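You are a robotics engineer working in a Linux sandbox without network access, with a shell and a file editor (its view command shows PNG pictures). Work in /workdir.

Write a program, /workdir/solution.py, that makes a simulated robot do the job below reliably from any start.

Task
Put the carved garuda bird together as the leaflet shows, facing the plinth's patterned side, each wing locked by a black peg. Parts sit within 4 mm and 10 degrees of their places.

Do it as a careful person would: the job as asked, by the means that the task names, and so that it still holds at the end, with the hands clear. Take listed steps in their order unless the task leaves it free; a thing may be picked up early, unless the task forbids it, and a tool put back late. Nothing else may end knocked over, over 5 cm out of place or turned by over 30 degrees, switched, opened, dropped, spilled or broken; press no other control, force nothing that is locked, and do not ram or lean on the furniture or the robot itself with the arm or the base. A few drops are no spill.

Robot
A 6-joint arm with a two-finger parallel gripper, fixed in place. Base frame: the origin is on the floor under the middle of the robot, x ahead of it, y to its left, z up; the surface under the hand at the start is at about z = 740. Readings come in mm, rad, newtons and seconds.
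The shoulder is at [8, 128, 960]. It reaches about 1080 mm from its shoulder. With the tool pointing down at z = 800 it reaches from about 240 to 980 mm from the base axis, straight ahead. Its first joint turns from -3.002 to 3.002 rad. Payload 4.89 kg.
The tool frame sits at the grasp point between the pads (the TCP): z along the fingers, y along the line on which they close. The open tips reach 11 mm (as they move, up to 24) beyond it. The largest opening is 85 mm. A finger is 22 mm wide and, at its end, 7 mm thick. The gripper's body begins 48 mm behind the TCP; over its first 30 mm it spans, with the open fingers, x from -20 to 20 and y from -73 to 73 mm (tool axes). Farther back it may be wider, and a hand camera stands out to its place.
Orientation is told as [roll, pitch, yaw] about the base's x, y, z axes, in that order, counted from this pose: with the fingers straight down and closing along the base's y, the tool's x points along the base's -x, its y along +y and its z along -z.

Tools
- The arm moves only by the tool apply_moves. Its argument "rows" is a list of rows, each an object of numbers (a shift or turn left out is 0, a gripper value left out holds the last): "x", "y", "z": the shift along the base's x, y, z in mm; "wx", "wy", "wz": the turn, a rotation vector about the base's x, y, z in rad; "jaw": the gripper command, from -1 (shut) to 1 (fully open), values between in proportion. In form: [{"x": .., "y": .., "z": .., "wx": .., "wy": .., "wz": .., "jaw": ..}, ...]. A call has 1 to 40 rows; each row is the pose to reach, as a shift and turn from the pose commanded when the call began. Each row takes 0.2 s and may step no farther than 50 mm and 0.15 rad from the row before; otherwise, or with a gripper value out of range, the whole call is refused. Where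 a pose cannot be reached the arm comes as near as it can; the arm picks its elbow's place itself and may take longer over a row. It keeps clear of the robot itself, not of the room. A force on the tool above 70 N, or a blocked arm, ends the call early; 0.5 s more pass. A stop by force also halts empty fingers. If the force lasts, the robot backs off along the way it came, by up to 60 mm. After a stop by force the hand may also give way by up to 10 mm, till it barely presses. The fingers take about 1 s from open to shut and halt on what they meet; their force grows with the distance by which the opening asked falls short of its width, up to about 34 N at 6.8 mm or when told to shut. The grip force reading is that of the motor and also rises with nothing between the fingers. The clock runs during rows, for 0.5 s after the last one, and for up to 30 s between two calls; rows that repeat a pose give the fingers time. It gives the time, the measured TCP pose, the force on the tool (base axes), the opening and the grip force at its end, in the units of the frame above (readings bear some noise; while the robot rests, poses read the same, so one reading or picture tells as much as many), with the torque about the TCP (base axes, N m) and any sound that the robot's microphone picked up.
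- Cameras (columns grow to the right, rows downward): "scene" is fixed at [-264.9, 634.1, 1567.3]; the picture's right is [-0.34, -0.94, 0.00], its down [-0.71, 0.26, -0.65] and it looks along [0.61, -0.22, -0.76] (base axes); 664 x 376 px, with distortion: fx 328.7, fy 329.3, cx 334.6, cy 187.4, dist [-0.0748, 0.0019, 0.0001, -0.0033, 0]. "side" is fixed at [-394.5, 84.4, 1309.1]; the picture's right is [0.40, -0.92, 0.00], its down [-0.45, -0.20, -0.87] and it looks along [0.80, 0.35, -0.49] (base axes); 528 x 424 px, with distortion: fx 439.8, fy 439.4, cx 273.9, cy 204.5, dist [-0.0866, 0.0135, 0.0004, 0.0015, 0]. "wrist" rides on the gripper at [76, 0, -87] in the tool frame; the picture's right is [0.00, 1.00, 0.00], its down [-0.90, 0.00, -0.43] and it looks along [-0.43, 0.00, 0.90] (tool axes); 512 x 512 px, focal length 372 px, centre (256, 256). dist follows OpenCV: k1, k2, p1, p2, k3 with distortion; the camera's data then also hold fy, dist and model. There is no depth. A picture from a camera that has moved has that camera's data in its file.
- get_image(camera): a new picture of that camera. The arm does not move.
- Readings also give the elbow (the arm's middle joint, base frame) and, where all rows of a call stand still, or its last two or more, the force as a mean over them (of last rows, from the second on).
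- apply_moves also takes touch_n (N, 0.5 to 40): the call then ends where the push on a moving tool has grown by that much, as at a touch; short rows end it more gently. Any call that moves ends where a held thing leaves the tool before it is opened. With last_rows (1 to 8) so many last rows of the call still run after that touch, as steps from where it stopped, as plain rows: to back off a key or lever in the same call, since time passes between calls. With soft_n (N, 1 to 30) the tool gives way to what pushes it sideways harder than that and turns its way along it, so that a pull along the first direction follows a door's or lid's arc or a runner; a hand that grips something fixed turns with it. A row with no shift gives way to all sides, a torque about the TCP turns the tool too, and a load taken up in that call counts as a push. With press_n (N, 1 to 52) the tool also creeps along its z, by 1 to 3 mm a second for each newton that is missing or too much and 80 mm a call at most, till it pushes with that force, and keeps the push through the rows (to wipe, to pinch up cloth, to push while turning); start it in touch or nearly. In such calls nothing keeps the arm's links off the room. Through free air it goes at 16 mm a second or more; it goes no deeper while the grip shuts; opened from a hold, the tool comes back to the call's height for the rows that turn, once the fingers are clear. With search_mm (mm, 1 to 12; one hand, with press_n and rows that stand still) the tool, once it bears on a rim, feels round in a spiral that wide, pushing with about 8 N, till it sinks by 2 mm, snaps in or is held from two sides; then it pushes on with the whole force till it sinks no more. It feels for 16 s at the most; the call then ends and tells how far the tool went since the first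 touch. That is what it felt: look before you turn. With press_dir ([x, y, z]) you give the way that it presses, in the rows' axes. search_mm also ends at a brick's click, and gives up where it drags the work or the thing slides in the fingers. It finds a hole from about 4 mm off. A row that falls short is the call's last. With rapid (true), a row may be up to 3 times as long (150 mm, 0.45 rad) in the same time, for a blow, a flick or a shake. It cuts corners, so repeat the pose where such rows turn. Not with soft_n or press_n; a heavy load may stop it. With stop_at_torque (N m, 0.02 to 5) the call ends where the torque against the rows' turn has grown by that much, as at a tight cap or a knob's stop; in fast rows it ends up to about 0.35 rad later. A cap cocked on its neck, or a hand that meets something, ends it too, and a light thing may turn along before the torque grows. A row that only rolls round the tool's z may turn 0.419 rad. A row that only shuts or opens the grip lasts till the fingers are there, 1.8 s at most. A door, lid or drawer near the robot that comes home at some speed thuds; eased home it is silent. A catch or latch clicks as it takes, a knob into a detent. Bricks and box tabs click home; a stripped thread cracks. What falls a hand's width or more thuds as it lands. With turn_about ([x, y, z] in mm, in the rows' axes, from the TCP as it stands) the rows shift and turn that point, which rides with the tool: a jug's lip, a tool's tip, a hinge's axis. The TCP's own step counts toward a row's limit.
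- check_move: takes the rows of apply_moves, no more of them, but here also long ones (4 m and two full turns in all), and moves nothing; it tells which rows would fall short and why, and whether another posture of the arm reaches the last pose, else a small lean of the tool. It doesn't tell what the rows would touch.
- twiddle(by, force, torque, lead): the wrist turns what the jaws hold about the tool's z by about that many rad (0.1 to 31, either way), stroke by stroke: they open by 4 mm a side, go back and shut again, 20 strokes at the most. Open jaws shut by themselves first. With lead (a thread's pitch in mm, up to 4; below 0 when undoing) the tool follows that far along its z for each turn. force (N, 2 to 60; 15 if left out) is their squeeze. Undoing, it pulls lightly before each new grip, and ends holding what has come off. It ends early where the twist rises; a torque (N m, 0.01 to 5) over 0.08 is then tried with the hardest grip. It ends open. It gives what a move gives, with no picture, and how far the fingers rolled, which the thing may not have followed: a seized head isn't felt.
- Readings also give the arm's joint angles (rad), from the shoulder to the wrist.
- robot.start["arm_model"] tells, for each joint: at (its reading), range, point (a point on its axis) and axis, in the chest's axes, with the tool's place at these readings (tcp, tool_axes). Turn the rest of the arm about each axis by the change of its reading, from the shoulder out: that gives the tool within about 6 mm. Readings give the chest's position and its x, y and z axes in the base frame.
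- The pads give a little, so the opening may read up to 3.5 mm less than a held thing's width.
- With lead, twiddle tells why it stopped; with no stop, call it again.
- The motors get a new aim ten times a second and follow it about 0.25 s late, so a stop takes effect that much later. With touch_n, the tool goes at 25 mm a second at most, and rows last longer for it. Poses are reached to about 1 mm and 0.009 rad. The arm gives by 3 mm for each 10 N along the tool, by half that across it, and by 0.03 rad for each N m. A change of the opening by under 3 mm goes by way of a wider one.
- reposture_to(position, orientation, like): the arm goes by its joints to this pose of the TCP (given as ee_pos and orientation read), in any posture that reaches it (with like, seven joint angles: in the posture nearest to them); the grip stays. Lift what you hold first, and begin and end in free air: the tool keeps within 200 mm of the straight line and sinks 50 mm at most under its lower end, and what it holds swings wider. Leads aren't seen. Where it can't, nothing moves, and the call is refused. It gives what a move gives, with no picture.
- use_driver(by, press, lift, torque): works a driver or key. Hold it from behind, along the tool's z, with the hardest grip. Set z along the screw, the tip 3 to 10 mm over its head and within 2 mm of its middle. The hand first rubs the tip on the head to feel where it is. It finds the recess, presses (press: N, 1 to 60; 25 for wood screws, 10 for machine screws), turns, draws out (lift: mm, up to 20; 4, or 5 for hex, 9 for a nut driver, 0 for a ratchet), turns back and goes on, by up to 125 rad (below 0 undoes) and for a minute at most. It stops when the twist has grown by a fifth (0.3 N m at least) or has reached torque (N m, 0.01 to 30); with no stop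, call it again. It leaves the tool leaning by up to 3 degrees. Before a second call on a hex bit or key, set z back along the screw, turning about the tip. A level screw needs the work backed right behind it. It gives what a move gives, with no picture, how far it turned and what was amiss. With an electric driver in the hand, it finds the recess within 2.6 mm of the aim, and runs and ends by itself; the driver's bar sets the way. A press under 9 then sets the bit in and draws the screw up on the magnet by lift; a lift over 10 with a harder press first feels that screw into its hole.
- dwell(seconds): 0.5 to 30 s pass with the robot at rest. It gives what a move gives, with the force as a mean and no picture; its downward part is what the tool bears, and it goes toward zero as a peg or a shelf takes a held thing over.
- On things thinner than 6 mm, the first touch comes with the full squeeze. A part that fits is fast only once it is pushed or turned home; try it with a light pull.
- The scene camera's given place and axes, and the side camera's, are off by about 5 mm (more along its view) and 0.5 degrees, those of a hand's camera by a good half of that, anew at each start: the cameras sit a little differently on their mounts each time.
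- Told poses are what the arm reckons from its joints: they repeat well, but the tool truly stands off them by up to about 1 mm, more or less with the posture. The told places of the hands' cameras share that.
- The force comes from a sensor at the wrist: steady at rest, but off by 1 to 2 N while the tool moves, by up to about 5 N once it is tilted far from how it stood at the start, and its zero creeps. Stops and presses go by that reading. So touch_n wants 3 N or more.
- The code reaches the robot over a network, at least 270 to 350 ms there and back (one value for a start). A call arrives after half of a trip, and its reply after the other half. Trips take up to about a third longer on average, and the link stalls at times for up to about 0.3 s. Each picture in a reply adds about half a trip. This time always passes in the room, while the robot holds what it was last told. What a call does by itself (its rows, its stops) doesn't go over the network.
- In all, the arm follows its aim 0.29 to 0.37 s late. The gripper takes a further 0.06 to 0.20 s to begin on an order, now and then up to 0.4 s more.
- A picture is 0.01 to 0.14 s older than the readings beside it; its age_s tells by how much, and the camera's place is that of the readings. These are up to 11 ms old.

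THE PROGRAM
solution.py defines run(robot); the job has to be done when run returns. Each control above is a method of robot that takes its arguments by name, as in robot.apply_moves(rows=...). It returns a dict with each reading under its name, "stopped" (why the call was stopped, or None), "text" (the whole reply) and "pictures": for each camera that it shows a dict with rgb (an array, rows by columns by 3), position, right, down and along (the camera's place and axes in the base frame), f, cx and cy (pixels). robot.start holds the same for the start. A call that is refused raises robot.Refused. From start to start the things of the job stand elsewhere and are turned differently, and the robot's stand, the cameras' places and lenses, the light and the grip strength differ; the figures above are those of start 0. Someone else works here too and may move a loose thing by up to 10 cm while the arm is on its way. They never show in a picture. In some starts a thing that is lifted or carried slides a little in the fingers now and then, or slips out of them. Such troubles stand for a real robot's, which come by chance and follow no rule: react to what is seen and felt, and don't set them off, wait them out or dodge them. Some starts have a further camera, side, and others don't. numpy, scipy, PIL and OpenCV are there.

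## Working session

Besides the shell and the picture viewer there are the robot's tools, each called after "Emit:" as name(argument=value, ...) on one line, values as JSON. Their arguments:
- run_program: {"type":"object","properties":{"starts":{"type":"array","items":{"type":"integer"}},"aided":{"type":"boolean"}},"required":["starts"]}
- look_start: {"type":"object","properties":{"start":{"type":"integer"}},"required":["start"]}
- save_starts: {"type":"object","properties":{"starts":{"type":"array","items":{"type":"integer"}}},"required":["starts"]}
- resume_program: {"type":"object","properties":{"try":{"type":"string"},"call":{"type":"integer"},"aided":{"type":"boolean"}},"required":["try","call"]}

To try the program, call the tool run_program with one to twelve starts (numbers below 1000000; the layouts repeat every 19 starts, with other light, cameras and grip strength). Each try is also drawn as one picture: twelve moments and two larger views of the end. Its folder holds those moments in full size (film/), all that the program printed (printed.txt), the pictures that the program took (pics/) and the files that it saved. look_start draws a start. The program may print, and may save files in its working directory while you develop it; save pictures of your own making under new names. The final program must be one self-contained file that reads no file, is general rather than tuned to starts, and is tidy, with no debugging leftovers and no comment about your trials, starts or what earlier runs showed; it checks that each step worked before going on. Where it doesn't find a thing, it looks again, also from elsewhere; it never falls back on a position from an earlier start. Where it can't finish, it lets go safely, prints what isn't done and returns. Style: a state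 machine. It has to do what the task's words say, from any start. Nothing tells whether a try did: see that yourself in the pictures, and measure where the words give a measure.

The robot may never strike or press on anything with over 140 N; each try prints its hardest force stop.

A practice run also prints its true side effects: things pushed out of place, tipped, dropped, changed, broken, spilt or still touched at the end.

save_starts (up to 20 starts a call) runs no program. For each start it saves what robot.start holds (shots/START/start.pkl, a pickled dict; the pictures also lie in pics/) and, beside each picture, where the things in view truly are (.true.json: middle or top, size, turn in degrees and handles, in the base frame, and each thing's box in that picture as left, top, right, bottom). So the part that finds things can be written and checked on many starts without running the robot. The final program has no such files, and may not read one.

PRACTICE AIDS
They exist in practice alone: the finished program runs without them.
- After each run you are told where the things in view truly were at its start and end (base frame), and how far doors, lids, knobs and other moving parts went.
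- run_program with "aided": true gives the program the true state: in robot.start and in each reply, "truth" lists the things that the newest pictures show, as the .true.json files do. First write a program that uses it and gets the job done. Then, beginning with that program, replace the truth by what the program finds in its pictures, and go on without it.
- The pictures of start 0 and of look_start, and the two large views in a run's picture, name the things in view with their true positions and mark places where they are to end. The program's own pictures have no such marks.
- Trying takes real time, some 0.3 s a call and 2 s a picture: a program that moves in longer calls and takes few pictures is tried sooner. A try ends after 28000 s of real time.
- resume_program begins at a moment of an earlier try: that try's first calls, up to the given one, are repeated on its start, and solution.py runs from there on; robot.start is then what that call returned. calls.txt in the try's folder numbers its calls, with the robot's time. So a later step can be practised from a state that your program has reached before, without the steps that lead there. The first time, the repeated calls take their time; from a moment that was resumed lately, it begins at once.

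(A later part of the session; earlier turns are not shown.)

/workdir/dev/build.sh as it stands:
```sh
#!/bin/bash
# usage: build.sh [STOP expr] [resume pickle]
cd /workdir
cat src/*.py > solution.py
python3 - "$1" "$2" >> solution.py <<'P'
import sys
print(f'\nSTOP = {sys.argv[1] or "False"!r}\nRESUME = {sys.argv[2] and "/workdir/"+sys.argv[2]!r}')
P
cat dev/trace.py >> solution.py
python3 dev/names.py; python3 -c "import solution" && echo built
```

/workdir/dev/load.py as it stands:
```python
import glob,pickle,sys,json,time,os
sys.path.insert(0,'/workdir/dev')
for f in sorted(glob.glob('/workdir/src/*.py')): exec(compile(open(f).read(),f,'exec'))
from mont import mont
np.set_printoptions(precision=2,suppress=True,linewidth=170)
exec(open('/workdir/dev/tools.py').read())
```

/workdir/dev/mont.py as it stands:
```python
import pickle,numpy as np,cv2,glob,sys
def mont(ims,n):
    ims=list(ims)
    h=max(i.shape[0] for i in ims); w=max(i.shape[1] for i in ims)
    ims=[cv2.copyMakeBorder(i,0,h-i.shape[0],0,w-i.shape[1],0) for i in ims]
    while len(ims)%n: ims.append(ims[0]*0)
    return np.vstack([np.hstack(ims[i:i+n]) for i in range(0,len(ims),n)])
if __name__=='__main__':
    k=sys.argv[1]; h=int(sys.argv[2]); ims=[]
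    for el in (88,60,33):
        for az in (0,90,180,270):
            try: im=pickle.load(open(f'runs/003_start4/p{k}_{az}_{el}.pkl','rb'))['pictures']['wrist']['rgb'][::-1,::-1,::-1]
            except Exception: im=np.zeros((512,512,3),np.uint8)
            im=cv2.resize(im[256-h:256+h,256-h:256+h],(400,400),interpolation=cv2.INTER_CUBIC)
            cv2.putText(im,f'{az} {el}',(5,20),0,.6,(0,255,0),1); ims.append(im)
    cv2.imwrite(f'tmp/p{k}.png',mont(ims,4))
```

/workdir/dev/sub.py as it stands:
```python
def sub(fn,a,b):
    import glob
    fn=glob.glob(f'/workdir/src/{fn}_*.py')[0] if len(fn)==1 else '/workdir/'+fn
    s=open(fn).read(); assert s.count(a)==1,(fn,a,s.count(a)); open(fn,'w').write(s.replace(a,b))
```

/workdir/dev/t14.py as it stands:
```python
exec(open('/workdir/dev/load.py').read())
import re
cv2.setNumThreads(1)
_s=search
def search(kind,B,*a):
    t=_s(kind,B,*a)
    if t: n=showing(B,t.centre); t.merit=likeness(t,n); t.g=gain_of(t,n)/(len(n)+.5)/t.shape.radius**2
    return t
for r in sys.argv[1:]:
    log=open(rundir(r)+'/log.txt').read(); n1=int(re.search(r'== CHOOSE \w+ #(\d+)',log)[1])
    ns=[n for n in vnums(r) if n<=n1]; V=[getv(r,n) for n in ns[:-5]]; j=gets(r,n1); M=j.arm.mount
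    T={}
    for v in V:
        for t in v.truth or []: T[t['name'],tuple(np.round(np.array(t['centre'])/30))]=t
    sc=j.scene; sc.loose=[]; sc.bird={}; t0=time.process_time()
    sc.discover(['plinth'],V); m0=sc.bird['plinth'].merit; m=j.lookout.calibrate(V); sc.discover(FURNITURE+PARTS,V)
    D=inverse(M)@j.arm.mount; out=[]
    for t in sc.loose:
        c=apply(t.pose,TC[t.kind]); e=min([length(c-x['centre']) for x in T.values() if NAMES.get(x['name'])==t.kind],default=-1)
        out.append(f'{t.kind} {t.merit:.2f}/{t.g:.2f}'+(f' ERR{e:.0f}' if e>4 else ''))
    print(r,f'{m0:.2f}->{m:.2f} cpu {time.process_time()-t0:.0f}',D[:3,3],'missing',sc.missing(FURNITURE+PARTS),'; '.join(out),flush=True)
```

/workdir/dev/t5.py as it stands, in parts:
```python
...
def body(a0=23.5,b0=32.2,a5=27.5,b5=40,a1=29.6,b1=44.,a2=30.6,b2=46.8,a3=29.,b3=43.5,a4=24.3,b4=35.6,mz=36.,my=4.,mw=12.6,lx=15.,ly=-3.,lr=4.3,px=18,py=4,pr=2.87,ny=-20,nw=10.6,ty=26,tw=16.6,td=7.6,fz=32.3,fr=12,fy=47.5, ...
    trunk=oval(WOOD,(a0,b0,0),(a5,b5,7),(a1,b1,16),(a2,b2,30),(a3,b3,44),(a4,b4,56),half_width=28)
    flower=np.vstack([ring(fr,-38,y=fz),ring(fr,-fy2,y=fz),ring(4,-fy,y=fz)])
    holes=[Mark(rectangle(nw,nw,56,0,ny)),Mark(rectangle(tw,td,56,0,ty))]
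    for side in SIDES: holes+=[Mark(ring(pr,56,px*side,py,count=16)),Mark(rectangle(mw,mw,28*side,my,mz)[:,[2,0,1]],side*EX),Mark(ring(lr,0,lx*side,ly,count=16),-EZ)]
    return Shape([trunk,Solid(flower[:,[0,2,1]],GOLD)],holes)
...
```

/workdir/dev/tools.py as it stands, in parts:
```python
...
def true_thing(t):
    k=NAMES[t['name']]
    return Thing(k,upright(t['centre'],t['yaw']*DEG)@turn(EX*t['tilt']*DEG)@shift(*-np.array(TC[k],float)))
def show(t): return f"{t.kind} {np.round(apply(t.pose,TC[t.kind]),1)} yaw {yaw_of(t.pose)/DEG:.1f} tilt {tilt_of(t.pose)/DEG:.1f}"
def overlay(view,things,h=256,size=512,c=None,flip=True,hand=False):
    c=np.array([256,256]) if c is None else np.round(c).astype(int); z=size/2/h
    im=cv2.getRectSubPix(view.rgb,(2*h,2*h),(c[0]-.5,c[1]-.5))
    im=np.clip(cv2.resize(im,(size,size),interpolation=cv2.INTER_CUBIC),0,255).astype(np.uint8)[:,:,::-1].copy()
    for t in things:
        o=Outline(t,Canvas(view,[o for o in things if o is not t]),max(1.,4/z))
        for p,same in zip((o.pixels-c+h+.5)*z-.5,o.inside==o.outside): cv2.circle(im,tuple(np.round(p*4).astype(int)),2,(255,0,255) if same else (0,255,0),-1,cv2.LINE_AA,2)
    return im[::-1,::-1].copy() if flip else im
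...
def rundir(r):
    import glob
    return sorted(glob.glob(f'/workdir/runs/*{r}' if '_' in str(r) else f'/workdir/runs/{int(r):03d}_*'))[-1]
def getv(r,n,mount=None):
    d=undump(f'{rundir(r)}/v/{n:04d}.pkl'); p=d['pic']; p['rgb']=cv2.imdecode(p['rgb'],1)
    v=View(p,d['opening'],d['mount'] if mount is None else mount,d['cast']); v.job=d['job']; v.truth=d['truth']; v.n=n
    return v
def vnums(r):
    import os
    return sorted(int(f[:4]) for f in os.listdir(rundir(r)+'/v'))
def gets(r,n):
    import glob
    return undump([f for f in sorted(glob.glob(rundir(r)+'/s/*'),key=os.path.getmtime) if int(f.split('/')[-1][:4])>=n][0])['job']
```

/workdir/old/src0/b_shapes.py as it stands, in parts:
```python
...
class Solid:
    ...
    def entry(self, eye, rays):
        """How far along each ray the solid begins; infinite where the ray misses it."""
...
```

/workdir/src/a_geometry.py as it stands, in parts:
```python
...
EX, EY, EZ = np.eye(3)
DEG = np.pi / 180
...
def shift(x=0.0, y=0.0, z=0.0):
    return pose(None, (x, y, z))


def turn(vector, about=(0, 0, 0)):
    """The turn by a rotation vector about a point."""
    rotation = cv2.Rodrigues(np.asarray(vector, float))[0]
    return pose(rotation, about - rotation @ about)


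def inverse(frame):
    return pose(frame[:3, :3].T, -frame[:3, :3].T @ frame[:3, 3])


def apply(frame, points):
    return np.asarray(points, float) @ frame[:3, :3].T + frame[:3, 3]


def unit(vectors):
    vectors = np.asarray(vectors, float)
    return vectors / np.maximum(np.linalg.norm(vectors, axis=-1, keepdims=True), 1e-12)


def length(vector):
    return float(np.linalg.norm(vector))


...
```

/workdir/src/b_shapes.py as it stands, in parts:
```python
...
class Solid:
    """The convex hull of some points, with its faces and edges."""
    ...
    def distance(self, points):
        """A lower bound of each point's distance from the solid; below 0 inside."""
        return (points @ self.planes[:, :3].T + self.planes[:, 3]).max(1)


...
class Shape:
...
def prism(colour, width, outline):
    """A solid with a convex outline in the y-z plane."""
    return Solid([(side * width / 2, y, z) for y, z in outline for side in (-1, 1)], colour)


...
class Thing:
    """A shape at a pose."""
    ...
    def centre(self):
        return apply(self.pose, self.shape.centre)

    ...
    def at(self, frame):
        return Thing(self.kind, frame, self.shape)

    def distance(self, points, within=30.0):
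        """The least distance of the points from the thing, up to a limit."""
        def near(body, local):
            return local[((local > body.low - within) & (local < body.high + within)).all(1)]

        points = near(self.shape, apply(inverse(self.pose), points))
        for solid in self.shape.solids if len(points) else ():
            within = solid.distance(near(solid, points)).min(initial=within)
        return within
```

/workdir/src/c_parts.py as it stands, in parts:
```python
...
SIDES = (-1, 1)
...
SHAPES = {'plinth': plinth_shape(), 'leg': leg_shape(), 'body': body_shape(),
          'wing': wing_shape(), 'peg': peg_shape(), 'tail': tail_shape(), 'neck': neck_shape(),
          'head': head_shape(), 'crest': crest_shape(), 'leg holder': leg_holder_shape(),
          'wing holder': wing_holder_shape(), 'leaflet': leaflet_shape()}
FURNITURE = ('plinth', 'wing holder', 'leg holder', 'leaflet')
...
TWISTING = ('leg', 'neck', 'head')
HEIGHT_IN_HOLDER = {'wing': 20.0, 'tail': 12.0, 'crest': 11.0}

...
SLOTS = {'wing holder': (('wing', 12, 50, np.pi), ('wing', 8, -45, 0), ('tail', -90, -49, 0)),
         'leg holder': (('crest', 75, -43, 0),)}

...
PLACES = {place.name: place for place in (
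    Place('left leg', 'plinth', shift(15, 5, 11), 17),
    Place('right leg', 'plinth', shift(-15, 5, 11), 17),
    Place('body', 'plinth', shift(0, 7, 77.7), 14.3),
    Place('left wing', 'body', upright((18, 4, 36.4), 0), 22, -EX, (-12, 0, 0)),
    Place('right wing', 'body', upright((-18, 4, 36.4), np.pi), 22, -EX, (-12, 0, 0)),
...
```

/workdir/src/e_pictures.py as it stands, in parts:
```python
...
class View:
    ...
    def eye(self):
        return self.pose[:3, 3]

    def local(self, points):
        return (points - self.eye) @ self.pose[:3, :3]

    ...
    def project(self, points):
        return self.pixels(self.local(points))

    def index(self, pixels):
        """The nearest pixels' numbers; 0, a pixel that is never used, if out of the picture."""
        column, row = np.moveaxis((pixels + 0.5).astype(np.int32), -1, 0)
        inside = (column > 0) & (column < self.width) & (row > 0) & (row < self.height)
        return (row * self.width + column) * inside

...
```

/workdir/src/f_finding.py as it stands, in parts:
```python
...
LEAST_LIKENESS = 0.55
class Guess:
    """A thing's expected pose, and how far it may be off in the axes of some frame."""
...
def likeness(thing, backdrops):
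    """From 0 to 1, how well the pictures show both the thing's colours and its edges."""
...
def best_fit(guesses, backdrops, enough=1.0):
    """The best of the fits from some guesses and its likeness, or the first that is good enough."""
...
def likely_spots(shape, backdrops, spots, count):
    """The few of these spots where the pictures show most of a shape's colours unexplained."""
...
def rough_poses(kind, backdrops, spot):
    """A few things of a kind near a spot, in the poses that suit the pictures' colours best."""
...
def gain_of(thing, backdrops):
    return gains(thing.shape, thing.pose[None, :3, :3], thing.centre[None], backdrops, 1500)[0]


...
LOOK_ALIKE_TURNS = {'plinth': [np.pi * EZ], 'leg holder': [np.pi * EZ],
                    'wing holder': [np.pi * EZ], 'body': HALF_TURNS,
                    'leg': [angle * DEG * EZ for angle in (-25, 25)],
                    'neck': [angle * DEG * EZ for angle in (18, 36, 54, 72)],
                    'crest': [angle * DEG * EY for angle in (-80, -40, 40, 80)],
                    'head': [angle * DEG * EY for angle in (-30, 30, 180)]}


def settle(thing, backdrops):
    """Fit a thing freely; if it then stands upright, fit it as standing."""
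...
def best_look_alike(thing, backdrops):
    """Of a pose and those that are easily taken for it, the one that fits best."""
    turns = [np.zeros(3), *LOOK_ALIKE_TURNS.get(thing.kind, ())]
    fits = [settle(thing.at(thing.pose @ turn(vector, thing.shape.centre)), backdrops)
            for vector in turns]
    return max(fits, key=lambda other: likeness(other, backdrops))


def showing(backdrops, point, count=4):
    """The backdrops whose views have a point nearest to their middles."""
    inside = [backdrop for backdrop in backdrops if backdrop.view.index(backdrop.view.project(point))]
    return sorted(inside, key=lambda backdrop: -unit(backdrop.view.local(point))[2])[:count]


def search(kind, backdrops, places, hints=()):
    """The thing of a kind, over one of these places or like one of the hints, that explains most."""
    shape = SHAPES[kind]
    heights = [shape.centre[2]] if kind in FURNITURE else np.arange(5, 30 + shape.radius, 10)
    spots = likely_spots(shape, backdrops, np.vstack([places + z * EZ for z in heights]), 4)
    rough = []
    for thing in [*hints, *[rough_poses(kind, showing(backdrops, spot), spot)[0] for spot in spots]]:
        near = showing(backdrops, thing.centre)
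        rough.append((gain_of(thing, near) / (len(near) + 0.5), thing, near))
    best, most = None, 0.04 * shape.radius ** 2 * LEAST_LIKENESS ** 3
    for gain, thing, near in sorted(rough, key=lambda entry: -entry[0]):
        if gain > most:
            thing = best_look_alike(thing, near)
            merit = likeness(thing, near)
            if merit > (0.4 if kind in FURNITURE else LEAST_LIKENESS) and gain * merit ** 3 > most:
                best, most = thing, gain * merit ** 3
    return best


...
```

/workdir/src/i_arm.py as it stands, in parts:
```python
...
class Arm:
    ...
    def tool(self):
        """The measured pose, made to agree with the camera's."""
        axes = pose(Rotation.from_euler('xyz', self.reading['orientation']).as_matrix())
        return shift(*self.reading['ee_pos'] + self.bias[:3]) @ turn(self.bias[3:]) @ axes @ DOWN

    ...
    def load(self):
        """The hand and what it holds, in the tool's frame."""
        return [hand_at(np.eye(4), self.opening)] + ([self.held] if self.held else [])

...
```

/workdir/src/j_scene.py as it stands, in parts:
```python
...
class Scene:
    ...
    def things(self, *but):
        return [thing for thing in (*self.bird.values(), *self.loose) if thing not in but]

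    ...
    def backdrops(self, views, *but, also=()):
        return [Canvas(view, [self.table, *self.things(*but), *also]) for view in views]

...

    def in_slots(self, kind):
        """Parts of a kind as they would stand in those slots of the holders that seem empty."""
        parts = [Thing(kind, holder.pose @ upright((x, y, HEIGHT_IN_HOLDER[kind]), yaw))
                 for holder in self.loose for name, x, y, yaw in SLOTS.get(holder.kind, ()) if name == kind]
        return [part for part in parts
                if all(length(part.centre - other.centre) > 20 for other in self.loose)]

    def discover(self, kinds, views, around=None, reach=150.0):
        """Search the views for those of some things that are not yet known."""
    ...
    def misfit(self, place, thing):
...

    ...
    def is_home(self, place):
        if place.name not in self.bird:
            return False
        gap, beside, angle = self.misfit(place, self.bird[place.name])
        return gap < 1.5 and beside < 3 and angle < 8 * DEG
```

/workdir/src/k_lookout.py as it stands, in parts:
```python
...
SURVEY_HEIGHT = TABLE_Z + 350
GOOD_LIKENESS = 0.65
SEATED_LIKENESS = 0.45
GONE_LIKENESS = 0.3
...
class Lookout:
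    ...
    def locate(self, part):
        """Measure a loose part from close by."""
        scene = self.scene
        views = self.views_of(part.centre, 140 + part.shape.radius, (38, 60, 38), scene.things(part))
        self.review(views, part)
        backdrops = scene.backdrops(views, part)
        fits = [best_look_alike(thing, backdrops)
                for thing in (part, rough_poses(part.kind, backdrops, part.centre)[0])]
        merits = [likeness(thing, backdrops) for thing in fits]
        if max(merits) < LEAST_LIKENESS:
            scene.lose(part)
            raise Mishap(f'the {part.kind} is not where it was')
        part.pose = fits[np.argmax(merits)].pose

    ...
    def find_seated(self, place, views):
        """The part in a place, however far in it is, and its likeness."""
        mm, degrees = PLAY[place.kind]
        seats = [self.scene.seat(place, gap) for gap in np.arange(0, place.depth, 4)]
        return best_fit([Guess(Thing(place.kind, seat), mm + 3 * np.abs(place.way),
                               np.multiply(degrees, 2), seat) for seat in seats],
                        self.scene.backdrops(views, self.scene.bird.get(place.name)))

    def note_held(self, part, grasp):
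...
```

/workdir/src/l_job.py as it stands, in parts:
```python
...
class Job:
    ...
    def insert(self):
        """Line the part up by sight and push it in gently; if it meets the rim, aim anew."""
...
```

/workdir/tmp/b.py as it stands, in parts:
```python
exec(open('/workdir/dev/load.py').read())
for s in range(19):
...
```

```bash
cd /workdir && cat > tmp/e.py <<'P'
import sys; sys.path.insert(0,'/workdir/dev')
from sub import sub
sub('c',"""HEIGHT_IN_HOLDER = {'wing': 20.0, 'tail': 12.0, 'crest': 11.0}""","""HEIGHT_IN_HOLDER = {'wing': 20.0, 'tail': 12.0, 'crest': 11.0, 'peg': 3.5}""")
sub('c',"""'leg holder': (('crest', 75, -43, 0),)}""","""'leg holder': (('crest', 75, -43, 0), ('peg', -25, -42.5, 0), ('peg', -80, -42.5, 0))}""")
sub('f',"""    turns = [np.zeros(3), *LOOK_ALIKE_TURNS.get(thing.kind, ())]
    fits = [settle(thing.at(thing.pose @ turn(vector, thing.shape.centre)), backdrops)
            for vector in turns]
""","""    motions = [np.eye(4), *[shift(x) for x in LOOK_ALIKE_SHIFTS.get(thing.kind, ())],
               *[turn(vector, thing.shape.centre) for vector in LOOK_ALIKE_TURNS.get(thing.kind, ())]]
    fits = [settle(thing.at(thing.pose @ motion), backdrops) for motion in motions]
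""")
sub('f',"""                    'head': [angle * DEG * EY for angle in (-30, 30, 180)]}
""","""                    'head': [angle * DEG * EY for angle in (-30, 30, 180)]}
LOOK_ALIKE_SHIFTS = {'leaflet': (-60, -40, -20, 20, 40, 60)}
""")
sub('f',"""def search(kind, backdrops, places, hints=()):
    \"\"\"The thing of a kind, over one of these places or like one of the hints, that explains most.\"\"\"
    shape = SHAPES[kind]
    heights = [shape.centre[2]] if kind in FURNITURE else np.arange(5, 30 + shape.radius, 10)
    spots = likely_spots(shape, backdrops, np.vstack([places + z * EZ for z in heights]), 4)
    rough = []
    for thing in [*hints, *[rough_poses(kind, showing(backdrops, spot), spot)[0] for spot in spots]]:
        near = showing(backdrops, thing.centre)
        rough.append((gain_of(thing, near) / (len(near) + 0.5), thing, near))
    best, most = None, 0.04 * shape.radius ** 2 * LEAST_LIKENESS ** 3
    for gain, thing, near in sorted(rough, key=lambda entry: -entry[0]):
        if gain > most:
            thing = best_look_alike(thing, near)
            merit = likeness(thing, near)
            if merit > (0.4 if kind in FURNITURE else LEAST_LIKENESS) and gain * merit ** 3 > most:
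                best, most = thing, gain * merit ** 3
    return best
""","""def best_of(kind, candidates, backdrops):
    \"\"\"Of some roughly placed things, the one that explains most once it is fitted; or None.\"\"\"
    rough = []
    for thing in candidates:
        near = showing(backdrops, thing.centre)
        rough.append((gain_of(thing, near) / (len(near) + 0.5), thing, near))
    best, most = None, 0.04 * SHAPES[kind].radius ** 2 * LEAST_LIKENESS ** 3
    for gain, thing, near in sorted(rough, key=lambda entry: -entry[0]):
        if gain > most:
            thing = best_look_alike(thing, near)
            merit = likeness(thing, near)
            if merit > (0.4 if kind in FURNITURE else LEAST_LIKENESS) and gain * merit ** 3 > most:
                best, most = thing, gain * merit ** 3
    return best


def search(kind, backdrops, places, hints=()):
    \"\"\"A thing of a kind, over one of these places or like one of the hints; or None.\"\"\"
    def roughly_at(some):
        return [rough_poses(kind, showing(backdrops, spot), spot)[0] for spot in some]

    shape = SHAPES[kind]
    heights = [shape.centre[2]] if kind in FURNITURE else np.arange(5, 30 + shape.radius, 10)
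    spots = likely_spots(shape, backdrops, np.vstack([places + z * EZ for z in heights]), 10)
    return (best_of(kind, [*hints, *roughly_at(spots[:4])], backdrops)
            or best_of(kind, roughly_at(spots[4:]), backdrops))
""")
sub('k',"""        fits = [best_look_alike(thing, backdrops)
                for thing in (part, rough_poses(part.kind, backdrops, part.centre)[0])]
""","""        hints = [hint for hint in scene.in_slots(part.kind, part) if length(hint.centre - part.centre) < 20]
        fits = [best_look_alike(thing, backdrops)
                for thing in (part, rough_poses(part.kind, backdrops, part.centre)[0], *hints)]
""")
sub('j',"def in_slots(self, kind):","def in_slots(self, kind, *but):")
sub('j',"> 20 for other in self.loose)]","> 20 for other in self.things(*but))]")
sub('j',"return gap < 1.5 and beside < 3","return gap < (2.0 if place.kind == 'wing' else 1.5) and beside < 3")
sub('k',"""        return best_fit([Guess(Thing(place.kind, seat), mm + 3 * np.abs(place.way),
                               np.multiply(degrees, 2), seat) for seat in seats],
                        self.scene.backdrops(views, self.scene.bird.get(place.name)))
""","""        backdrops = self.scene.backdrops(views, self.scene.bird.get(place.name))
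        seated, merit = best_fit([Guess(Thing(place.kind, seat), mm + 3 * np.abs(place.way),
                                        np.multiply(degrees, 2), seat) for seat in seats], backdrops)
        if SEATED_LIKENESS < merit < SURE_LIKENESS:
            # A part that only lies on its place can look much like one that is in it.
            lying = best_look_alike(rough_poses(place.kind, backdrops, seated.centre)[0], backdrops)
            if self.scene.misfit(place, lying)[2] > 15 * DEG and likeness(lying, backdrops) > merit + 0.08:
                return lying, 0.0
        return seated, merit
""")
sub('k',"GOOD_LIKENESS = 0.65\n","SURE_LIKENESS = 0.75\nGOOD_LIKENESS = 0.65\n")
P
grep -c "best_of" src/f_finding.py; 
```

```text
0
```

```bash
cd /workdir && python3 tmp/e.py && cat > tmp/c.py <<'P'
exec(open('/workdir/dev/load.py').read())
cv2.setNumThreads(1)
for r,ns,name in (('021_start2',(313,316),'right peg'),('021_start2',(333,336),'right peg'),('021_start2',(354,357),'right peg')):
    j=gets(r,ns[-1]); V=[getv(r,n) for n in ns]; t=time.time()
    s,m=j.lookout.find_seated(PLACES[name],V); print(show(s),m,likeness(s,j.scene.backdrops(V,j.scene.bird.get(name))),time.time()-t)
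P
python3 tmp/c.py; (python3 dev/t14.py 021_start4 021_start6 021_start2 > tmp/o1.txt 2>&1 &) ; python3 dev/t14.py 021_start3 021_start5 021_start7; sleep 5; cat tmp/o1.txt
```

```text
peg [438.  550.5 879.2] yaw 94.9 tilt 34.6 0.0 0.8180730889241122 0.4215543270111084
peg [437.9 549.4 877.5] yaw 108.8 tilt 39.5 0.0 0.832727067356084 0.40676188468933105
peg [444.5 549.9 863.9] yaw 7.8 tilt 2.5 0.5521411386922047 0.5521411386922047 0.3901705741882324
021_start3 0.79->0.87 cpu 36 [-0.95 -0.39  1.15] missing [] wing holder 0.71/0.93; leg holder 0.92/1.01; leaflet 0.71/0.85; wing 0.81/0.12; wing 0.83/0.10; tail 0.82/0.26; body 0.90/1.60; head 0.75/0.61; leg 0.72/0.20; leg 0.72/0.20; neck 0.79/0.63; crest 0.70/0.17; peg 0.84/0.38; peg 0.84/0.38
021_start5 0.58->0.89 cpu 34 [0.2  1.23 0.63] missing [] wing holder 0.71/0.77; leg holder 0.93/1.29; leaflet 0.80/0.85; wing 0.85/0.14; wing 0.78/0.06; tail 0.70/0.18; body 0.83/0.98; head 0.80/0.79; leg 0.73/0.23; leg 0.73/0.19; neck 0.83/0.62; crest 0.77/0.19 ERR4; peg 0.79/0.28; peg 0.79/0.21
021_start7 0.81->0.86 cpu 32 [0.61 0.63 0.09] missing [] wing holder 0.75/0.98; leg holder 0.89/1.22; leaflet 0.68/0.80 ERR187; wing 0.86/0.15; wing 0.85/0.10; tail 0.88/0.33; body 0.91/1.40; head 0.82/0.75; leg 0.75/0.22; leg 0.75/0.20; neck 0.82/0.64; crest 0.78/0.19; peg 0.82/0.33; peg 0.78/0.26
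021_start4 0.83->0.87 cpu 37 [ 0.61  0.42 -0.15] missing [] wing holder 0.73/0.94; leg holder 0.89/1.04; leaflet 0.64/0.69; wing 0.84/0.16; wing 0.79/0.08; tail 0.78/0.23; body 0.90/0.65; head 0.77/0.42; leg 0.73/0.25; leg 0.70/0.23; neck 0.78/0.49; crest 0.72/0.16; peg 0.83/0.24; peg 0.80/0.22
021_start6 0.84->0.86 cpu 32 [ 0.69 -0.38  1.  ] missing ['peg'] wing holder 0.78/0.99; leg holder 0.90/1.05; leaflet 0.70/0.84; wing 0.82/0.11; wing 0.76/0.03; tail 0.77/0.20; body 0.90/1.08; head 0.81/0.64; leg 0.76/0.22; leg 0.76/0.19; neck 0.83/0.56; crest 0.77/0.15 ERR6; peg 0.82/0.32
021_start2 0.68->0.86 cpu 34 [-0.76 -0.97  0.38] missing [] wing holder 0.76/0.86; leg holder 0.92/1.10; leaflet 0.67/0.94; wing 0.78/0.10; wing 0.77/0.10; tail 0.68/0.09; body 0.90/1.04; head 0.77/0.63; leg 0.75/0.24; leg 0.75/0.26; neck 0.77/0.58; crest 0.67/0.10 ERR7; peg 0.86/0.42; peg 0.84/0.35
```

```bash
cd /workdir && cat > tmp/a.py <<'P'
exec(open('/workdir/dev/load.py').read())
import re
cv2.setNumThreads(1)
def load(r):
    log=open(rundir(r)+'/log.txt').read(); n1=int(re.search(r'== CHOOSE \w+ #(\d+)',log)[1])
    ns=[n for n in vnums(r) if n<=n1]; V=[getv(r,n) for n in ns]; j=gets(r,n1)
    for v in V: v.pose=v.tool@j.arm.mount
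    return V,j
V,j=load('021_start6'); sc=j.scene; sc.loose=[t for t in sc.loose if t.kind!='peg']; ims=[]
for h in sc.in_slots('peg'):
    B=showing(sc.backdrops(V),h.centre); f=best_look_alike(h,B)
    print(show(h),gain_of(h,B)/(len(B)+.5)/h.shape.radius**2,likeness(h,B),show(f),likeness(f,B),len(B))
    if not ims: ims+=[overlay(b.view,[sc.table]+sc.things()+[h],32,400,b.view.project(h.centre)) for b in B]
print([t for v in V for t in v.truth if 'peg' in t['name']][:3])
ims+=[ims[0]*0]*(4-len(ims))
V,j=load('021_start7'); sc=j.scene; V=V[:-5]
print([show(t) for t in sc.loose if t.kind=='leaflet']); print([t for v in V for t in v.truth if 'leaf' in t['name']][:1])
sc.loose=[]; sc.discover(FURNITURE,V); L=[t for t in sc.loose if t.kind=='leaflet'][0]; print(show(L))
B=showing(sc.backdrops(V,L),L.centre); T=true_thing([t for v in V for t in v.truth if 'leaf' in t['name']][0]); print(likeness(L,B),likeness(T,B),gain_of(L,B),gain_of(T,B),len(B))
ims+=[overlay(v,[sc.table]+sc.things(),256,400) for v in sorted(V,key=lambda v:-unit(v.local(T.centre))[2])[:4]]
cv2.imwrite('tmp/r.png',mont(ims,4))
P
python3 tmp/a.py
```

```text
peg [240.8 525.4 767. ] yaw 3.2 tilt 0.0 0.0006294073565962283 0.6346669722419681 peg [241.5 525.2 767. ] yaw 3.6 tilt 0.0 0.6635879188385765 4
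peg [185.9 522.3 767. ] yaw 3.2 tilt 0.0 -0.23217998312525864 0.04283348105807138 peg [192.9 523.7 750.6] yaw 5.7 tilt 12.2 0.21515226262449658 4
[{'name': 'black locking peg', 'centre': [182.0, 778.0, 746.0], 'size': [12.0, 12.0, 47.0], 'yaw': -115.0, 'tilt': 90, 'foot_top_z': [740.0, 752.0]}, {'name': 'black locking peg', 'centre': [240.0, 526.0, 767.0], 'size': [12.0, 12.0, 47.0], 'yaw': 3.0, 'tilt': 0, 'foot_top_z': [744.0, 791.0]}, {'name': 'black locking peg', 'centre': [182.0, 778.0, 746.0], 'size': [12.0, 12.0, 47.0], 'yaw': -115.0, 'tilt': 90, 'foot_top_z': [740.0, 752.0]}]
['leaflet [410.6 769.8 872.5] yaw -6.3 tilt 0.0']
[{'name': 'bird leaflet', 'centre': [410.0, 769.0, 873.0], 'size': [420.0, 193.0, 265.0], 'yaw': -6.0, 'tilt': 0, 'foot_top_z': [740.0, 1005.0]}]
leaflet [411.5 769.  872.5] yaw -6.4 tilt 0.0
0.7303658976916553 0.6740523966299483 118279.64647899933 117594.04366175049 2
```

View /workdir/tmp/r.png

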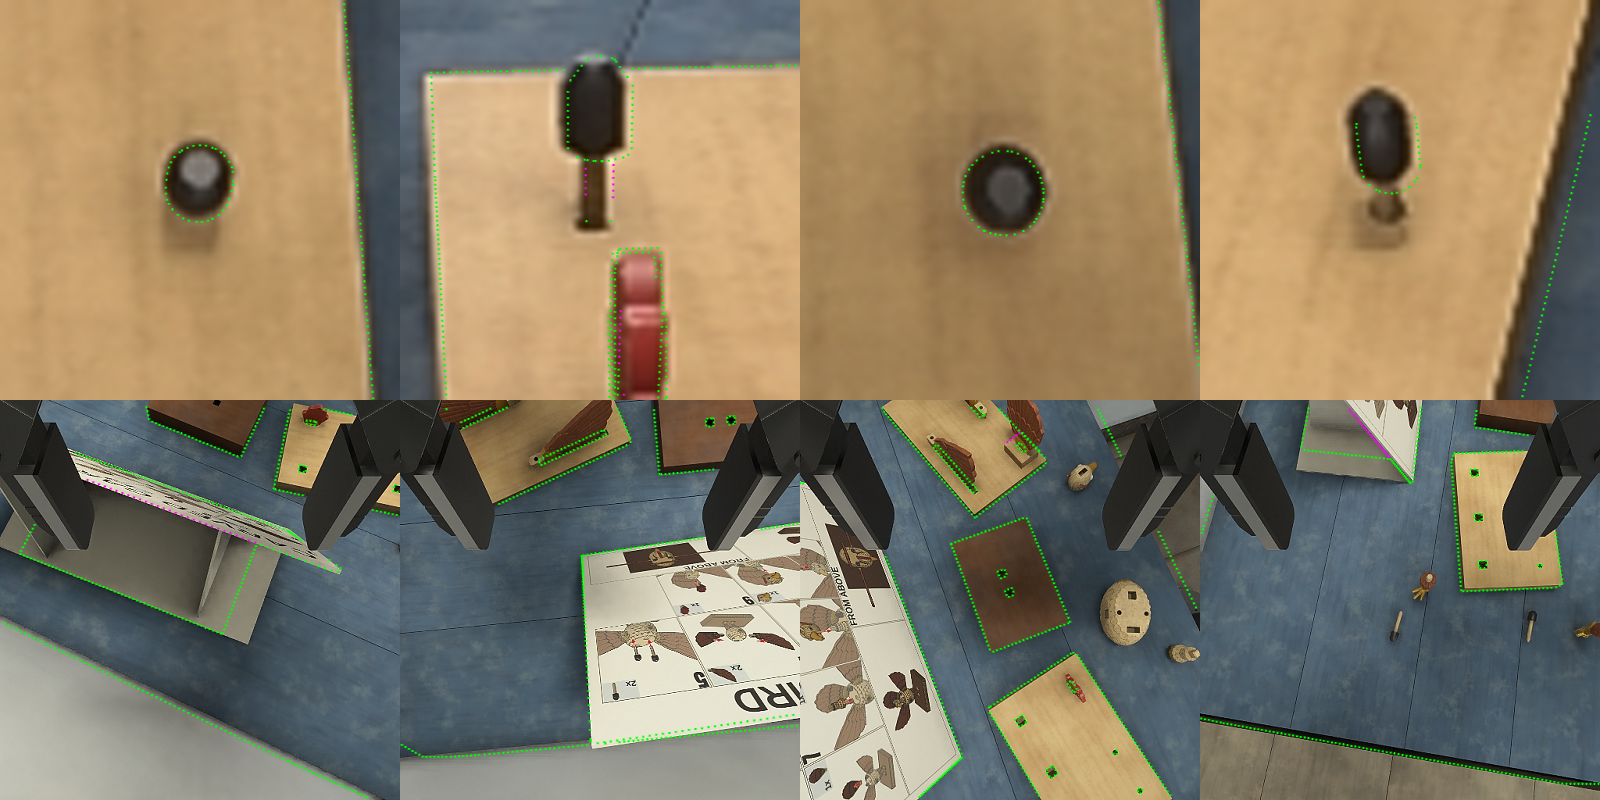

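```bash
cd /workdir && cat > tmp/e.py <<'P'
import sys; sys.path.insert(0,'/workdir/dev')
from sub import sub
sub('c',"""    return Shape([prism(PRINT, 420, [(-96, 0), (-93, 0), (52, 265), (55, 263)]),
                  prism(PRINT, 340, [(-90, 0), (96, 0), (-90, 2), (96, 2)])])""","""    ribs = [Solid([(147 * side + x, y, z) for x in SIDES for y, z in ((-90, 2), (96, 2), (30, 215))], PRINT)
            for side in SIDES]
    return Shape([prism(PRINT, 420, [(-96, 0), (-93, 0), (52, 265), (55, 263)]),
                  prism(PRINT, 420, [(-90, 0), (96, 0), (-90, 2), (96, 2)]), *ribs])""")
sub('f',"""def best_of(kind, candidates, backdrops):
    \"\"\"Of some roughly placed things, the one that explains most once it is fitted; or None.\"\"\"
    rough = []
    for thing in candidates:
        near = showing(backdrops, thing.centre)
        rough.append((gain_of(thing, near) / (len(near) + 0.5), thing, near))
    best, most = None, 0.04 * SHAPES[kind].radius ** 2 * LEAST_LIKENESS ** 3
""","""def best_of(kind, candidates, backdrops, hints=()):
    \"\"\"Of some roughly placed things, the one that explains most once it is fitted; or None.\"\"\"
    rough, enough = [], 0.04 * SHAPES[kind].radius ** 2
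    for thing in (*hints, *candidates):
        near = showing(backdrops, thing.centre)
        rough.append((max(gain_of(thing, near) / (len(near) + 0.5), enough * (thing in hints)), thing, near))
    best, most = None, enough * LEAST_LIKENESS ** 3
""")
sub('f',"best_of(kind, [*hints, *roughly_at(spots[:4])], backdrops)","best_of(kind, roughly_at(spots[:4]), backdrops, hints)")
P
python3 tmp/e.py; cat > tmp/b.py <<'P'
exec(open('/workdir/tmp/a.py').read().split("V,j=load('021_start6')")[0])
ims=[]
for r in ('021_start7','021_start4','021_start2','021_start5'):
    V,j=load(r); sc=j.scene
    T=true_thing([t for v in V for t in v.truth if 'leaf' in t['name']][0])
    c=apply(T.pose,(0,60,60))
    W=[v for v in V if v.index(v.project(c))]
    W=sorted(W,key=lambda v:-(apply(inverse(T.pose),v.eye)@(0,.87,-.49)))[:2]
    ims+=[overlay(v,[T],256,400) for v in W]
cv2.imwrite('tmp/r.png',mont(ims,4))
P
python3 tmp/b.py
```

```text
(no output)
```

View /workdir/tmp/r.png

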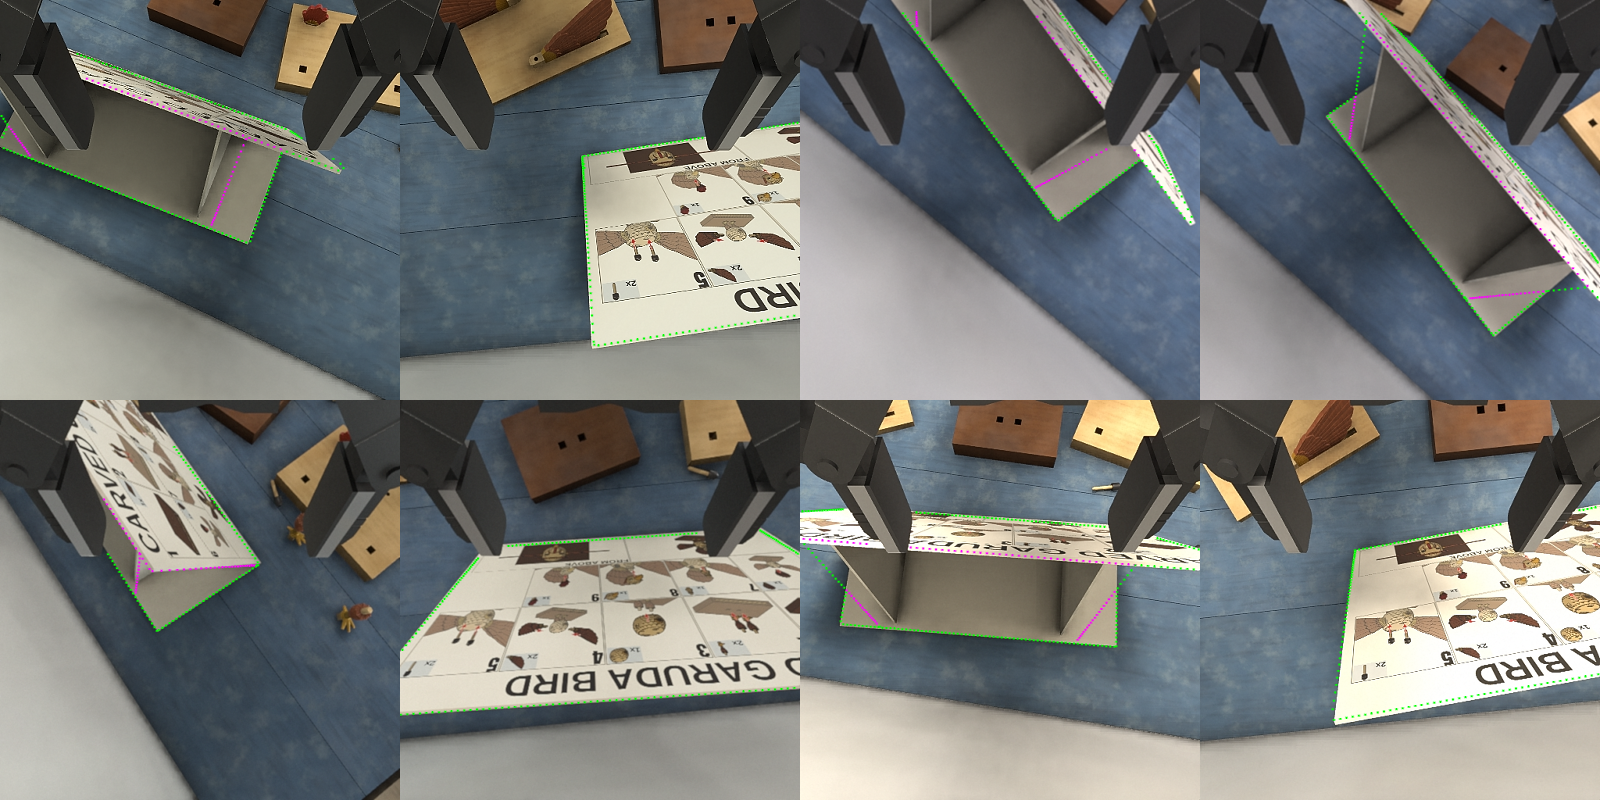

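```bash
cd /workdir && cat > tmp/e.py <<'P'
import sys; sys.path.insert(0,'/workdir/dev')
from sub import sub
sub('c',"(147 * side + x, y, z) for x in SIDES for y, z in ((-90, 2), (96, 2), (30, 215))","(126 * side + x, y, z) for x in SIDES for y, z in ((-90, 2), (90, 2), (8, 178))")
sub('f',"(-60, -40, -20, 20, 40, 60)","(-50, -25, 25, 50)")
P
python3 tmp/e.py; (python3 dev/t14.py 021_start4 021_start6 021_start7 021_start2 021_start3 021_start5 > tmp/o1.txt 2>&1 &) ; cat > tmp/p.py <<'P'
import cProfile,pstats,sys,signal
sys.argv=['x','3','body']
def h(*a): raise KeyboardInterrupt
signal.signal(signal.SIGALRM,h); signal.alarm(200)
pr=cProfile.Profile(); pr.enable()
try: exec(open('/workdir/dev/t11.py').read())
except KeyboardInterrupt: pass
pr.disable(); pstats.Stats(pr).sort_stats('cumtime').print_stats(18)
P
python3 tmp/p.py | cut -c1-150 | grep -v '^$'; sleep 20; cut -c1-330 tmp/o1.txt
```

```text
body [[0.0, 0.0, 1.0], [1.0, 0.0, 0.0], [-1.0, 0.0, 0.0], [0.0, -0.0, -1.0]]
         52253160 function calls (52185908 primitive calls) in 199.994 seconds
   Ordered by: cumulative time
   List reduced from 2395 to 18 due to restriction <18>
   ncalls  tottime  percall  cumtime  percall filename:lineno(function)
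        4    0.006    0.001  300.052   75.013 /workdir/src/l_job.py:118(approach)
       26    0.281    0.011  200.292    7.704 /workdir/src/h_grasps.py:148(fitting_plans)
        7    0.003    0.000  198.089   28.298 /workdir/src/l_job.py:103(plans)
    16705    0.389    0.000  182.263    0.011 /workdir/src/h_grasps.py:120(takes)
    12319    0.048    0.000  148.813    0.012 /workdir/src/h_grasps.py:156(<lambda>)
        6    0.006    0.001  146.040   24.340 /workdir/src/l_job.py:115(<genexpr>)
   513809    2.073    0.000  123.083    0.000 /workdir/src/b_shapes.py:176(distance)
    25331    0.533    0.000  110.766    0.004 /workdir/src/h_grasps.py:103(room_to_open)
1742201/1742200   43.998    0.000   90.372    0.000 /workdir/src/b_shapes.py:178(near)
   100891    0.416    0.000   82.159    0.001 /workdir/src/g_space.py:77(clearance)
  6140439   61.482    0.000   61.482    0.000 {method 'reduce' of 'numpy.ufunc' objects}
    36119    0.255    0.000   60.146    0.002 /workdir/src/g_space.py:82(passes)
    36048    0.143    0.000   59.357    0.002 /workdir/src/h_grasps.py:128(<lambda>)
    75621    0.713    0.000   59.025    0.001 /workdir/src/g_space.py:63(reaches)
    48306    0.077    0.000   58.842    0.001 {built-in method builtins.all}
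        3    0.061    0.020   47.111   15.704 /workdir/src/h_grasps.py:185(resting_plans)
  1842270    0.863    0.000   46.634    0.000 {method 'all' of 'numpy.ndarray' objects}
021_start4 0.83->0.87 cpu 27 [ 0.61  0.42 -0.15] missing [] wing holder 0.73/0.94; leg holder 0.89/1.04; leaflet 0.77/0.86; wing 0.84/0.16; wing 0.79/0.08; tail 0.78/0.23; body 0.90/0.65; head 0.77/0.42; leg 0.73/0.25; leg 0.70/0.23; neck 0.78/0.49; crest 0.72/0.16; peg 0.83/0.24; peg 0.80/0.22
021_start6 0.84->0.86 cpu 29 [ 0.69 -0.38  1.  ] missing [] wing holder 0.78/0.99; leg holder 0.90/1.05; leaflet 0.79/1.03; wing 0.82/0.11; wing 0.76/0.03; tail 0.77/0.20; body 0.90/1.08; head 0.81/0.64; leg 0.76/0.22; leg 0.76/0.19; neck 0.83/0.56; crest 0.77/0.15 ERR6; peg 0.82/0.32; peg 0.68/-0.00
021_start7 0.81->0.86 cpu 34 [0.61 0.63 0.09] missing [] wing holder 0.75/0.98; leg holder 0.89/1.22; leaflet 0.80/0.82; wing 0.86/0.15; wing 0.85/0.10; tail 0.88/0.33; body 0.91/1.40; head 0.82/0.75; leg 0.75/0.22; leg 0.75/0.20; neck 0.83/0.65; crest 0.78/0.19; peg 0.82/0.34; peg 0.78/0.26
021_start2 0.68->0.86 cpu 33 [-0.76 -0.97  0.38] missing [] wing holder 0.76/0.86; leg holder 0.92/1.10; leaflet 0.79/1.11; wing 0.78/0.10; wing 0.77/0.10; tail 0.68/0.09; body 0.90/1.04; head 0.77/0.63; leg 0.75/0.24; leg 0.75/0.26; neck 0.77/0.58; crest 0.67/0.10 ERR7; peg 0.86/0.42; peg 0.84/0.35
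021_start3 0.79->0.87 cpu 33 [-0.95 -0.39  1.15] missing [] wing holder 0.71/0.93; leg holder 0.92/1.01; leaflet 0.79/1.00; wing 0.81/0.12; wing 0.83/0.10; tail 0.82/0.26; body 0.90/1.60; head 0.75/0.61; leg 0.72/0.20; leg 0.72/0.20; neck 0.79/0.63; crest 0.70/0.17; peg 0.84/0.38; peg 0.84/0.38
021_start5 0.58->0.89 cpu 33 [0.2  1.23 0.63] missing [] wing holder 0.71/0.77; leg holder 0.93/1.29; leaflet 0.85/0.99; wing 0.85/0.14; wing 0.78/0.06; tail 0.70/0.18; body 0.83/0.98; head 0.80/0.79; leg 0.73/0.23; leg 0.73/0.19; neck 0.83/0.62; crest 0.77/0.19 ERR4; peg 0.79/0.28; peg 0.79/0.21
```

```bash
cd /workdir && cat > tmp/e.py <<'P'
import sys; sys.path.insert(0,'/workdir/dev')
from sub import sub
sub('b',"return (points @ self.planes[:, :3].T + self.planes[:, 3]).max(1)","return (self.planes[:, :3] @ points.T + self.planes[:, 3:]).max(0)")
sub('b',"""            return local[((local > body.low - within) & (local < body.high + within)).all(1)]

        points = near(self.shape, apply(inverse(self.pose), points))
        for solid in self.shape.solids if len(points) else ():
            within = solid.distance(near(solid, points)).min(initial=within)
""","""            x, y, z = (local > body.low[:, None] - within) & (local < body.high[:, None] + within)
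            return local[:, x & y & z]

        back = inverse(self.pose)
        points = near(self.shape, back[:3, :3] @ points.T + back[:3, 3:])
        for solid in self.shape.solids if points.size else ():
            within = solid.distance(near(solid, points).T).min(initial=within)
""")
P
python3 tmp/e.py; dev/build.sh "job.setbacks>6"; (nice -n 19 timeout 1500 python3 dev/t11.py 8 body > tmp/o2.txt 2>&1 &)
```

```text
unused {'shove'}
built
```

Emit:
run_program(starts=[2,7], aided=true)

```text
start 2: the program ran to its end; ended at 967 s after 515 calls; force stops 0; side effects: none; picture: runs/023_start2/film.png
truly, at the start (base frame, mm): bird plinth middle [462.0, 542.0, 754.0], turned 6.0 degrees; carved bird body middle [343.0, 406.0, 768.0], turned 115.0 degrees; bird leg middle [207.0, 667.0, 780.0], turned -90.0 degrees; carved wing middle [730.0, 505.0, 793.0], turned 174.0 degrees; black locking peg middle [7.0, 461.0, 746.0], turned -173.0 degrees; bird leg middle [68.0, 711.0, 780.0], turned -129.0 degrees; carved wing middle [819.0, 401.0, 793.0], turned -6.0 degrees; black locking peg middle [281.0, 631.0, 746.0], turned -121.0 degrees; fan-shaped tail middle [670.0, 411.0, 807.0], turned -6.0 degrees; bird neck middle [147.0, 363.0, 768.0], turned 162.0 degrees; beaked bird head middle [568.0, 342.0, 756.0], turned 68.0 degrees; red crest middle [252.0, 505.0, 773.0], turned -6.0 degrees
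truly, at the end (base frame, mm): bird plinth middle [462.0, 542.0, 754.0], turned 6.0 degrees; carved bird body middle [462.0, 550.0, 846.0], turned 6.0 degrees; bird leg middle [478.0, 544.0, 791.0], turned 6.0 degrees; carved wing middle [534.0, 561.0, 885.0], turned 6.0 degrees; black locking peg middle [443.0, 552.0, 865.0], turned 98.0 degrees; bird leg middle [447.0, 541.0, 791.0], turned 6.0 degrees; carved wing middle [389.0, 546.0, 885.0], turned -174.0 degrees; black locking peg middle [480.0, 555.0, 865.0], turned 152.0 degrees; fan-shaped tail middle [459.0, 576.0, 915.0], turned 7.0 degrees; bird neck middle [463.0, 530.0, 889.0], turned -85.0 degrees; beaked bird head middle [464.0, 521.0, 922.0], turned 5.0 degrees; red crest middle [463.0, 530.0, 949.0], turned 96.0 degrees; bird leaflet middle [441.0, 789.0, 873.0], turned -11.0 degrees; leg holder middle [182.0, 555.0, 751.0], turned -6.0 degrees; wing holder middle [764.0, 452.0, 753.0], turned -6.0 degrees
END DONE undone [] clock 966.9 cpu 126 real 812 MB 266

start 7: the program ran to its end; ended at 924 s after 501 calls; force stops 0; side effects: none; picture: runs/023_start7/film.png
truly, at the start (base frame, mm): bird plinth middle [370.0, 517.0, 754.0], turned -9.0 degrees; carved bird body middle [249.0, 398.0, 768.0], turned 58.0 degrees; bird leg middle [-52.0, 445.0, 780.0], turned 22.0 degrees; carved wing middle [583.0, 496.0, 793.0], turned -171.0 degrees; black locking peg middle [-45.0, 722.0, 746.0], turned -106.0 degrees; bird leg middle [9.0, 683.0, 780.0], turned -134.0 degrees; carved wing middle [696.0, 419.0, 793.0], turned 9.0 degrees; black locking peg middle [-44.0, 523.0, 746.0], turned 76.0 degrees; fan-shaped tail middle [549.0, 390.0, 807.0], turned 9.0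 degrees; bird neck middle [160.0, 358.0, 768.0], turned -92.0 degrees; beaked bird head middle [465.0, 323.0, 756.0], turned 12.0 degrees; red crest middle [199.0, 515.0, 773.0], turned 2.0 degrees
truly, at the end (base frame, mm): bird plinth middle [370.0, 517.0, 754.0], turned -9.0 degrees; carved bird body middle [372.0, 525.0, 846.0], turned -9.0 degrees; bird leg middle [385.0, 515.0, 791.0], turned -9.0 degrees; carved wing middle [445.0, 517.0, 885.0], turned -9.0 degrees; black locking peg middle [391.0, 526.0, 865.0], turned 121.0 degrees; bird leg middle [355.0, 520.0, 791.0], turned -9.0 degrees; carved wing middle [300.0, 540.0, 885.0], turned 171.0 degrees; black locking peg middle [354.0, 532.0, 865.0], turned 75.0 degrees; fan-shaped tail middle [376.0, 551.0, 915.0], turned -9.0 degrees; bird neck middle [369.0, 505.0, 889.0], turned -8.0 degrees; beaked bird head middle [368.0, 496.0, 922.0], turned -9.0 degrees; red crest middle [369.0, 506.0, 949.0], turned 81.0 degrees; bird leaflet middle [410.0, 769.0, 873.0], turned -6.0 degrees; leg holder middle [122.0, 554.0, 751.0], turned 2.0 degrees; wing holder middle [630.0, 454.0, 753.0], turned 9.0 degrees
END DONE undone [] clock 924.3 cpu 125 real 803 MB 299
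```

```bash
cd /workdir; cat dev/sm; dev/sm 023; cat tmp/o2.txt; for s in 2 7; do grep -E "^      held" runs/023_start$s/log.txt | awk '{printf "%s:%s ", $4,$2}'; echo; done
```

```text
#!/bin/bash
# summary of all starts of a run
for d in /workdir/runs/$1*; do echo "## $(basename $d): $(tail -1 $d/log.txt)"; grep -m1 missing $d/log.txt | sed 's/.*missing/  missing/' | grep -v '\[\]'
awk '{ if (match($0,/#[0-9]+/)) n=substr($0,RSTART,RLENGTH) } /^== /{ if (st=="INSERT" && c>3) print "  " n0, k, "sights", c; if (st=="PRESS" && c>0) print "  " n0, k, "press", c; st=$2;k=$3;n0=$4;c=0; if(st=="SEARCH"||st=="SET_DOWN") print "  " n0, st, k} /^  sight/{c++} /^[A-Z_]+:|Error/{print "  " n, $0}' $d/log.txt | cut -c1-110 | tr '\n' ';' | sed 's/  */ /g'; echo; done
## 023_start2: END DONE undone [] clock 966.9 cpu 126 real 812 MB 266
 #131 CARRY: the body slipped out of the fingers; #132 CARRY: the body slipped out of the fingers; #133 SEARCH body; #196 wing press 1; #229 wing press 1; #257 SET_DOWN peg; #281 SET_DOWN peg; #430 head sights 19;
## 023_start7: END DONE undone [] clock 924.3 cpu 125 real 803 MB 299
 #169 wing press 1; #203 wing press 1; #262 SET_DOWN peg; #422 INSERT: the head does not go in; #381 head sights 21; #426 SET_DOWN head;
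body [[0.0, 0.0, 1.0], [1.0, 0.0, 0.0], [-1.0, 0.0, 0.0], [0.0, -0.0, -1.0]]
    {0: 'D D ', 1: 'rH rrrrrr ', 2: 'rrrrrr rrrrrr ', 3: 'rrrrrr rrrrrr '} 288.1s
leg:0.79 leg:0.87 leg:0.84 leg:0.87 leg:0.82 leg:0.71 body:1.26 body:1.36 body:1.37 wing:1.00 wing:1.01 wing:0.97 wing:0.65 wing:1.03 wing:1.08 wing:1.03 wing:0.75 peg:0.94 peg:0.97 peg:0.69 peg:0.69 peg:0.69 peg:0.79 peg:0.75 peg:0.80 tail:0.77 tail:0.82 tail:0.74 neck:0.73 neck:0.77 neck:0.68 head:0.64 head:0.62 head:0.59 head:0.64 head:0.61 head:0.61 head:0.55 head:0.60 head:0.61 head:0.58 head:0.67 head:0.62 head:0.55 head:0.58 head:0.58 head:0.59 head:0.58 head:0.58 head:0.62 crest:0.60 crest:0.60 crest:0.61 
leg:1.24 leg:1.25 leg:1.23 leg:0.93 leg:0.88 leg:0.98 body:1.46 body:1.45 body:1.54 wing:1.23 wing:1.27 wing:1.22 wing:0.84 wing:1.23 wing:1.29 wing:1.23 wing:0.80 peg:1.07 peg:1.17 peg:0.90 peg:1.13 peg:1.13 peg:1.12 peg:0.85 tail:0.67 tail:0.65 tail:0.62 neck:1.16 neck:1.18 neck:1.13 head:0.41 head:0.41 head:0.40 head:0.41 head:0.39 head:0.41 head:0.41 head:0.41 head:0.36 head:0.39 head:0.39 head:0.39 head:0.41 head:0.46 head:0.46 head:0.48 head:0.42 head:0.44 head:0.45 head:0.48 head:0.48 head:0.53 head:1.02 head:1.06 head:0.96 crest:0.68 crest:0.70 crest:0.71 
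```

View /workdir/runs/023_start2/film.png

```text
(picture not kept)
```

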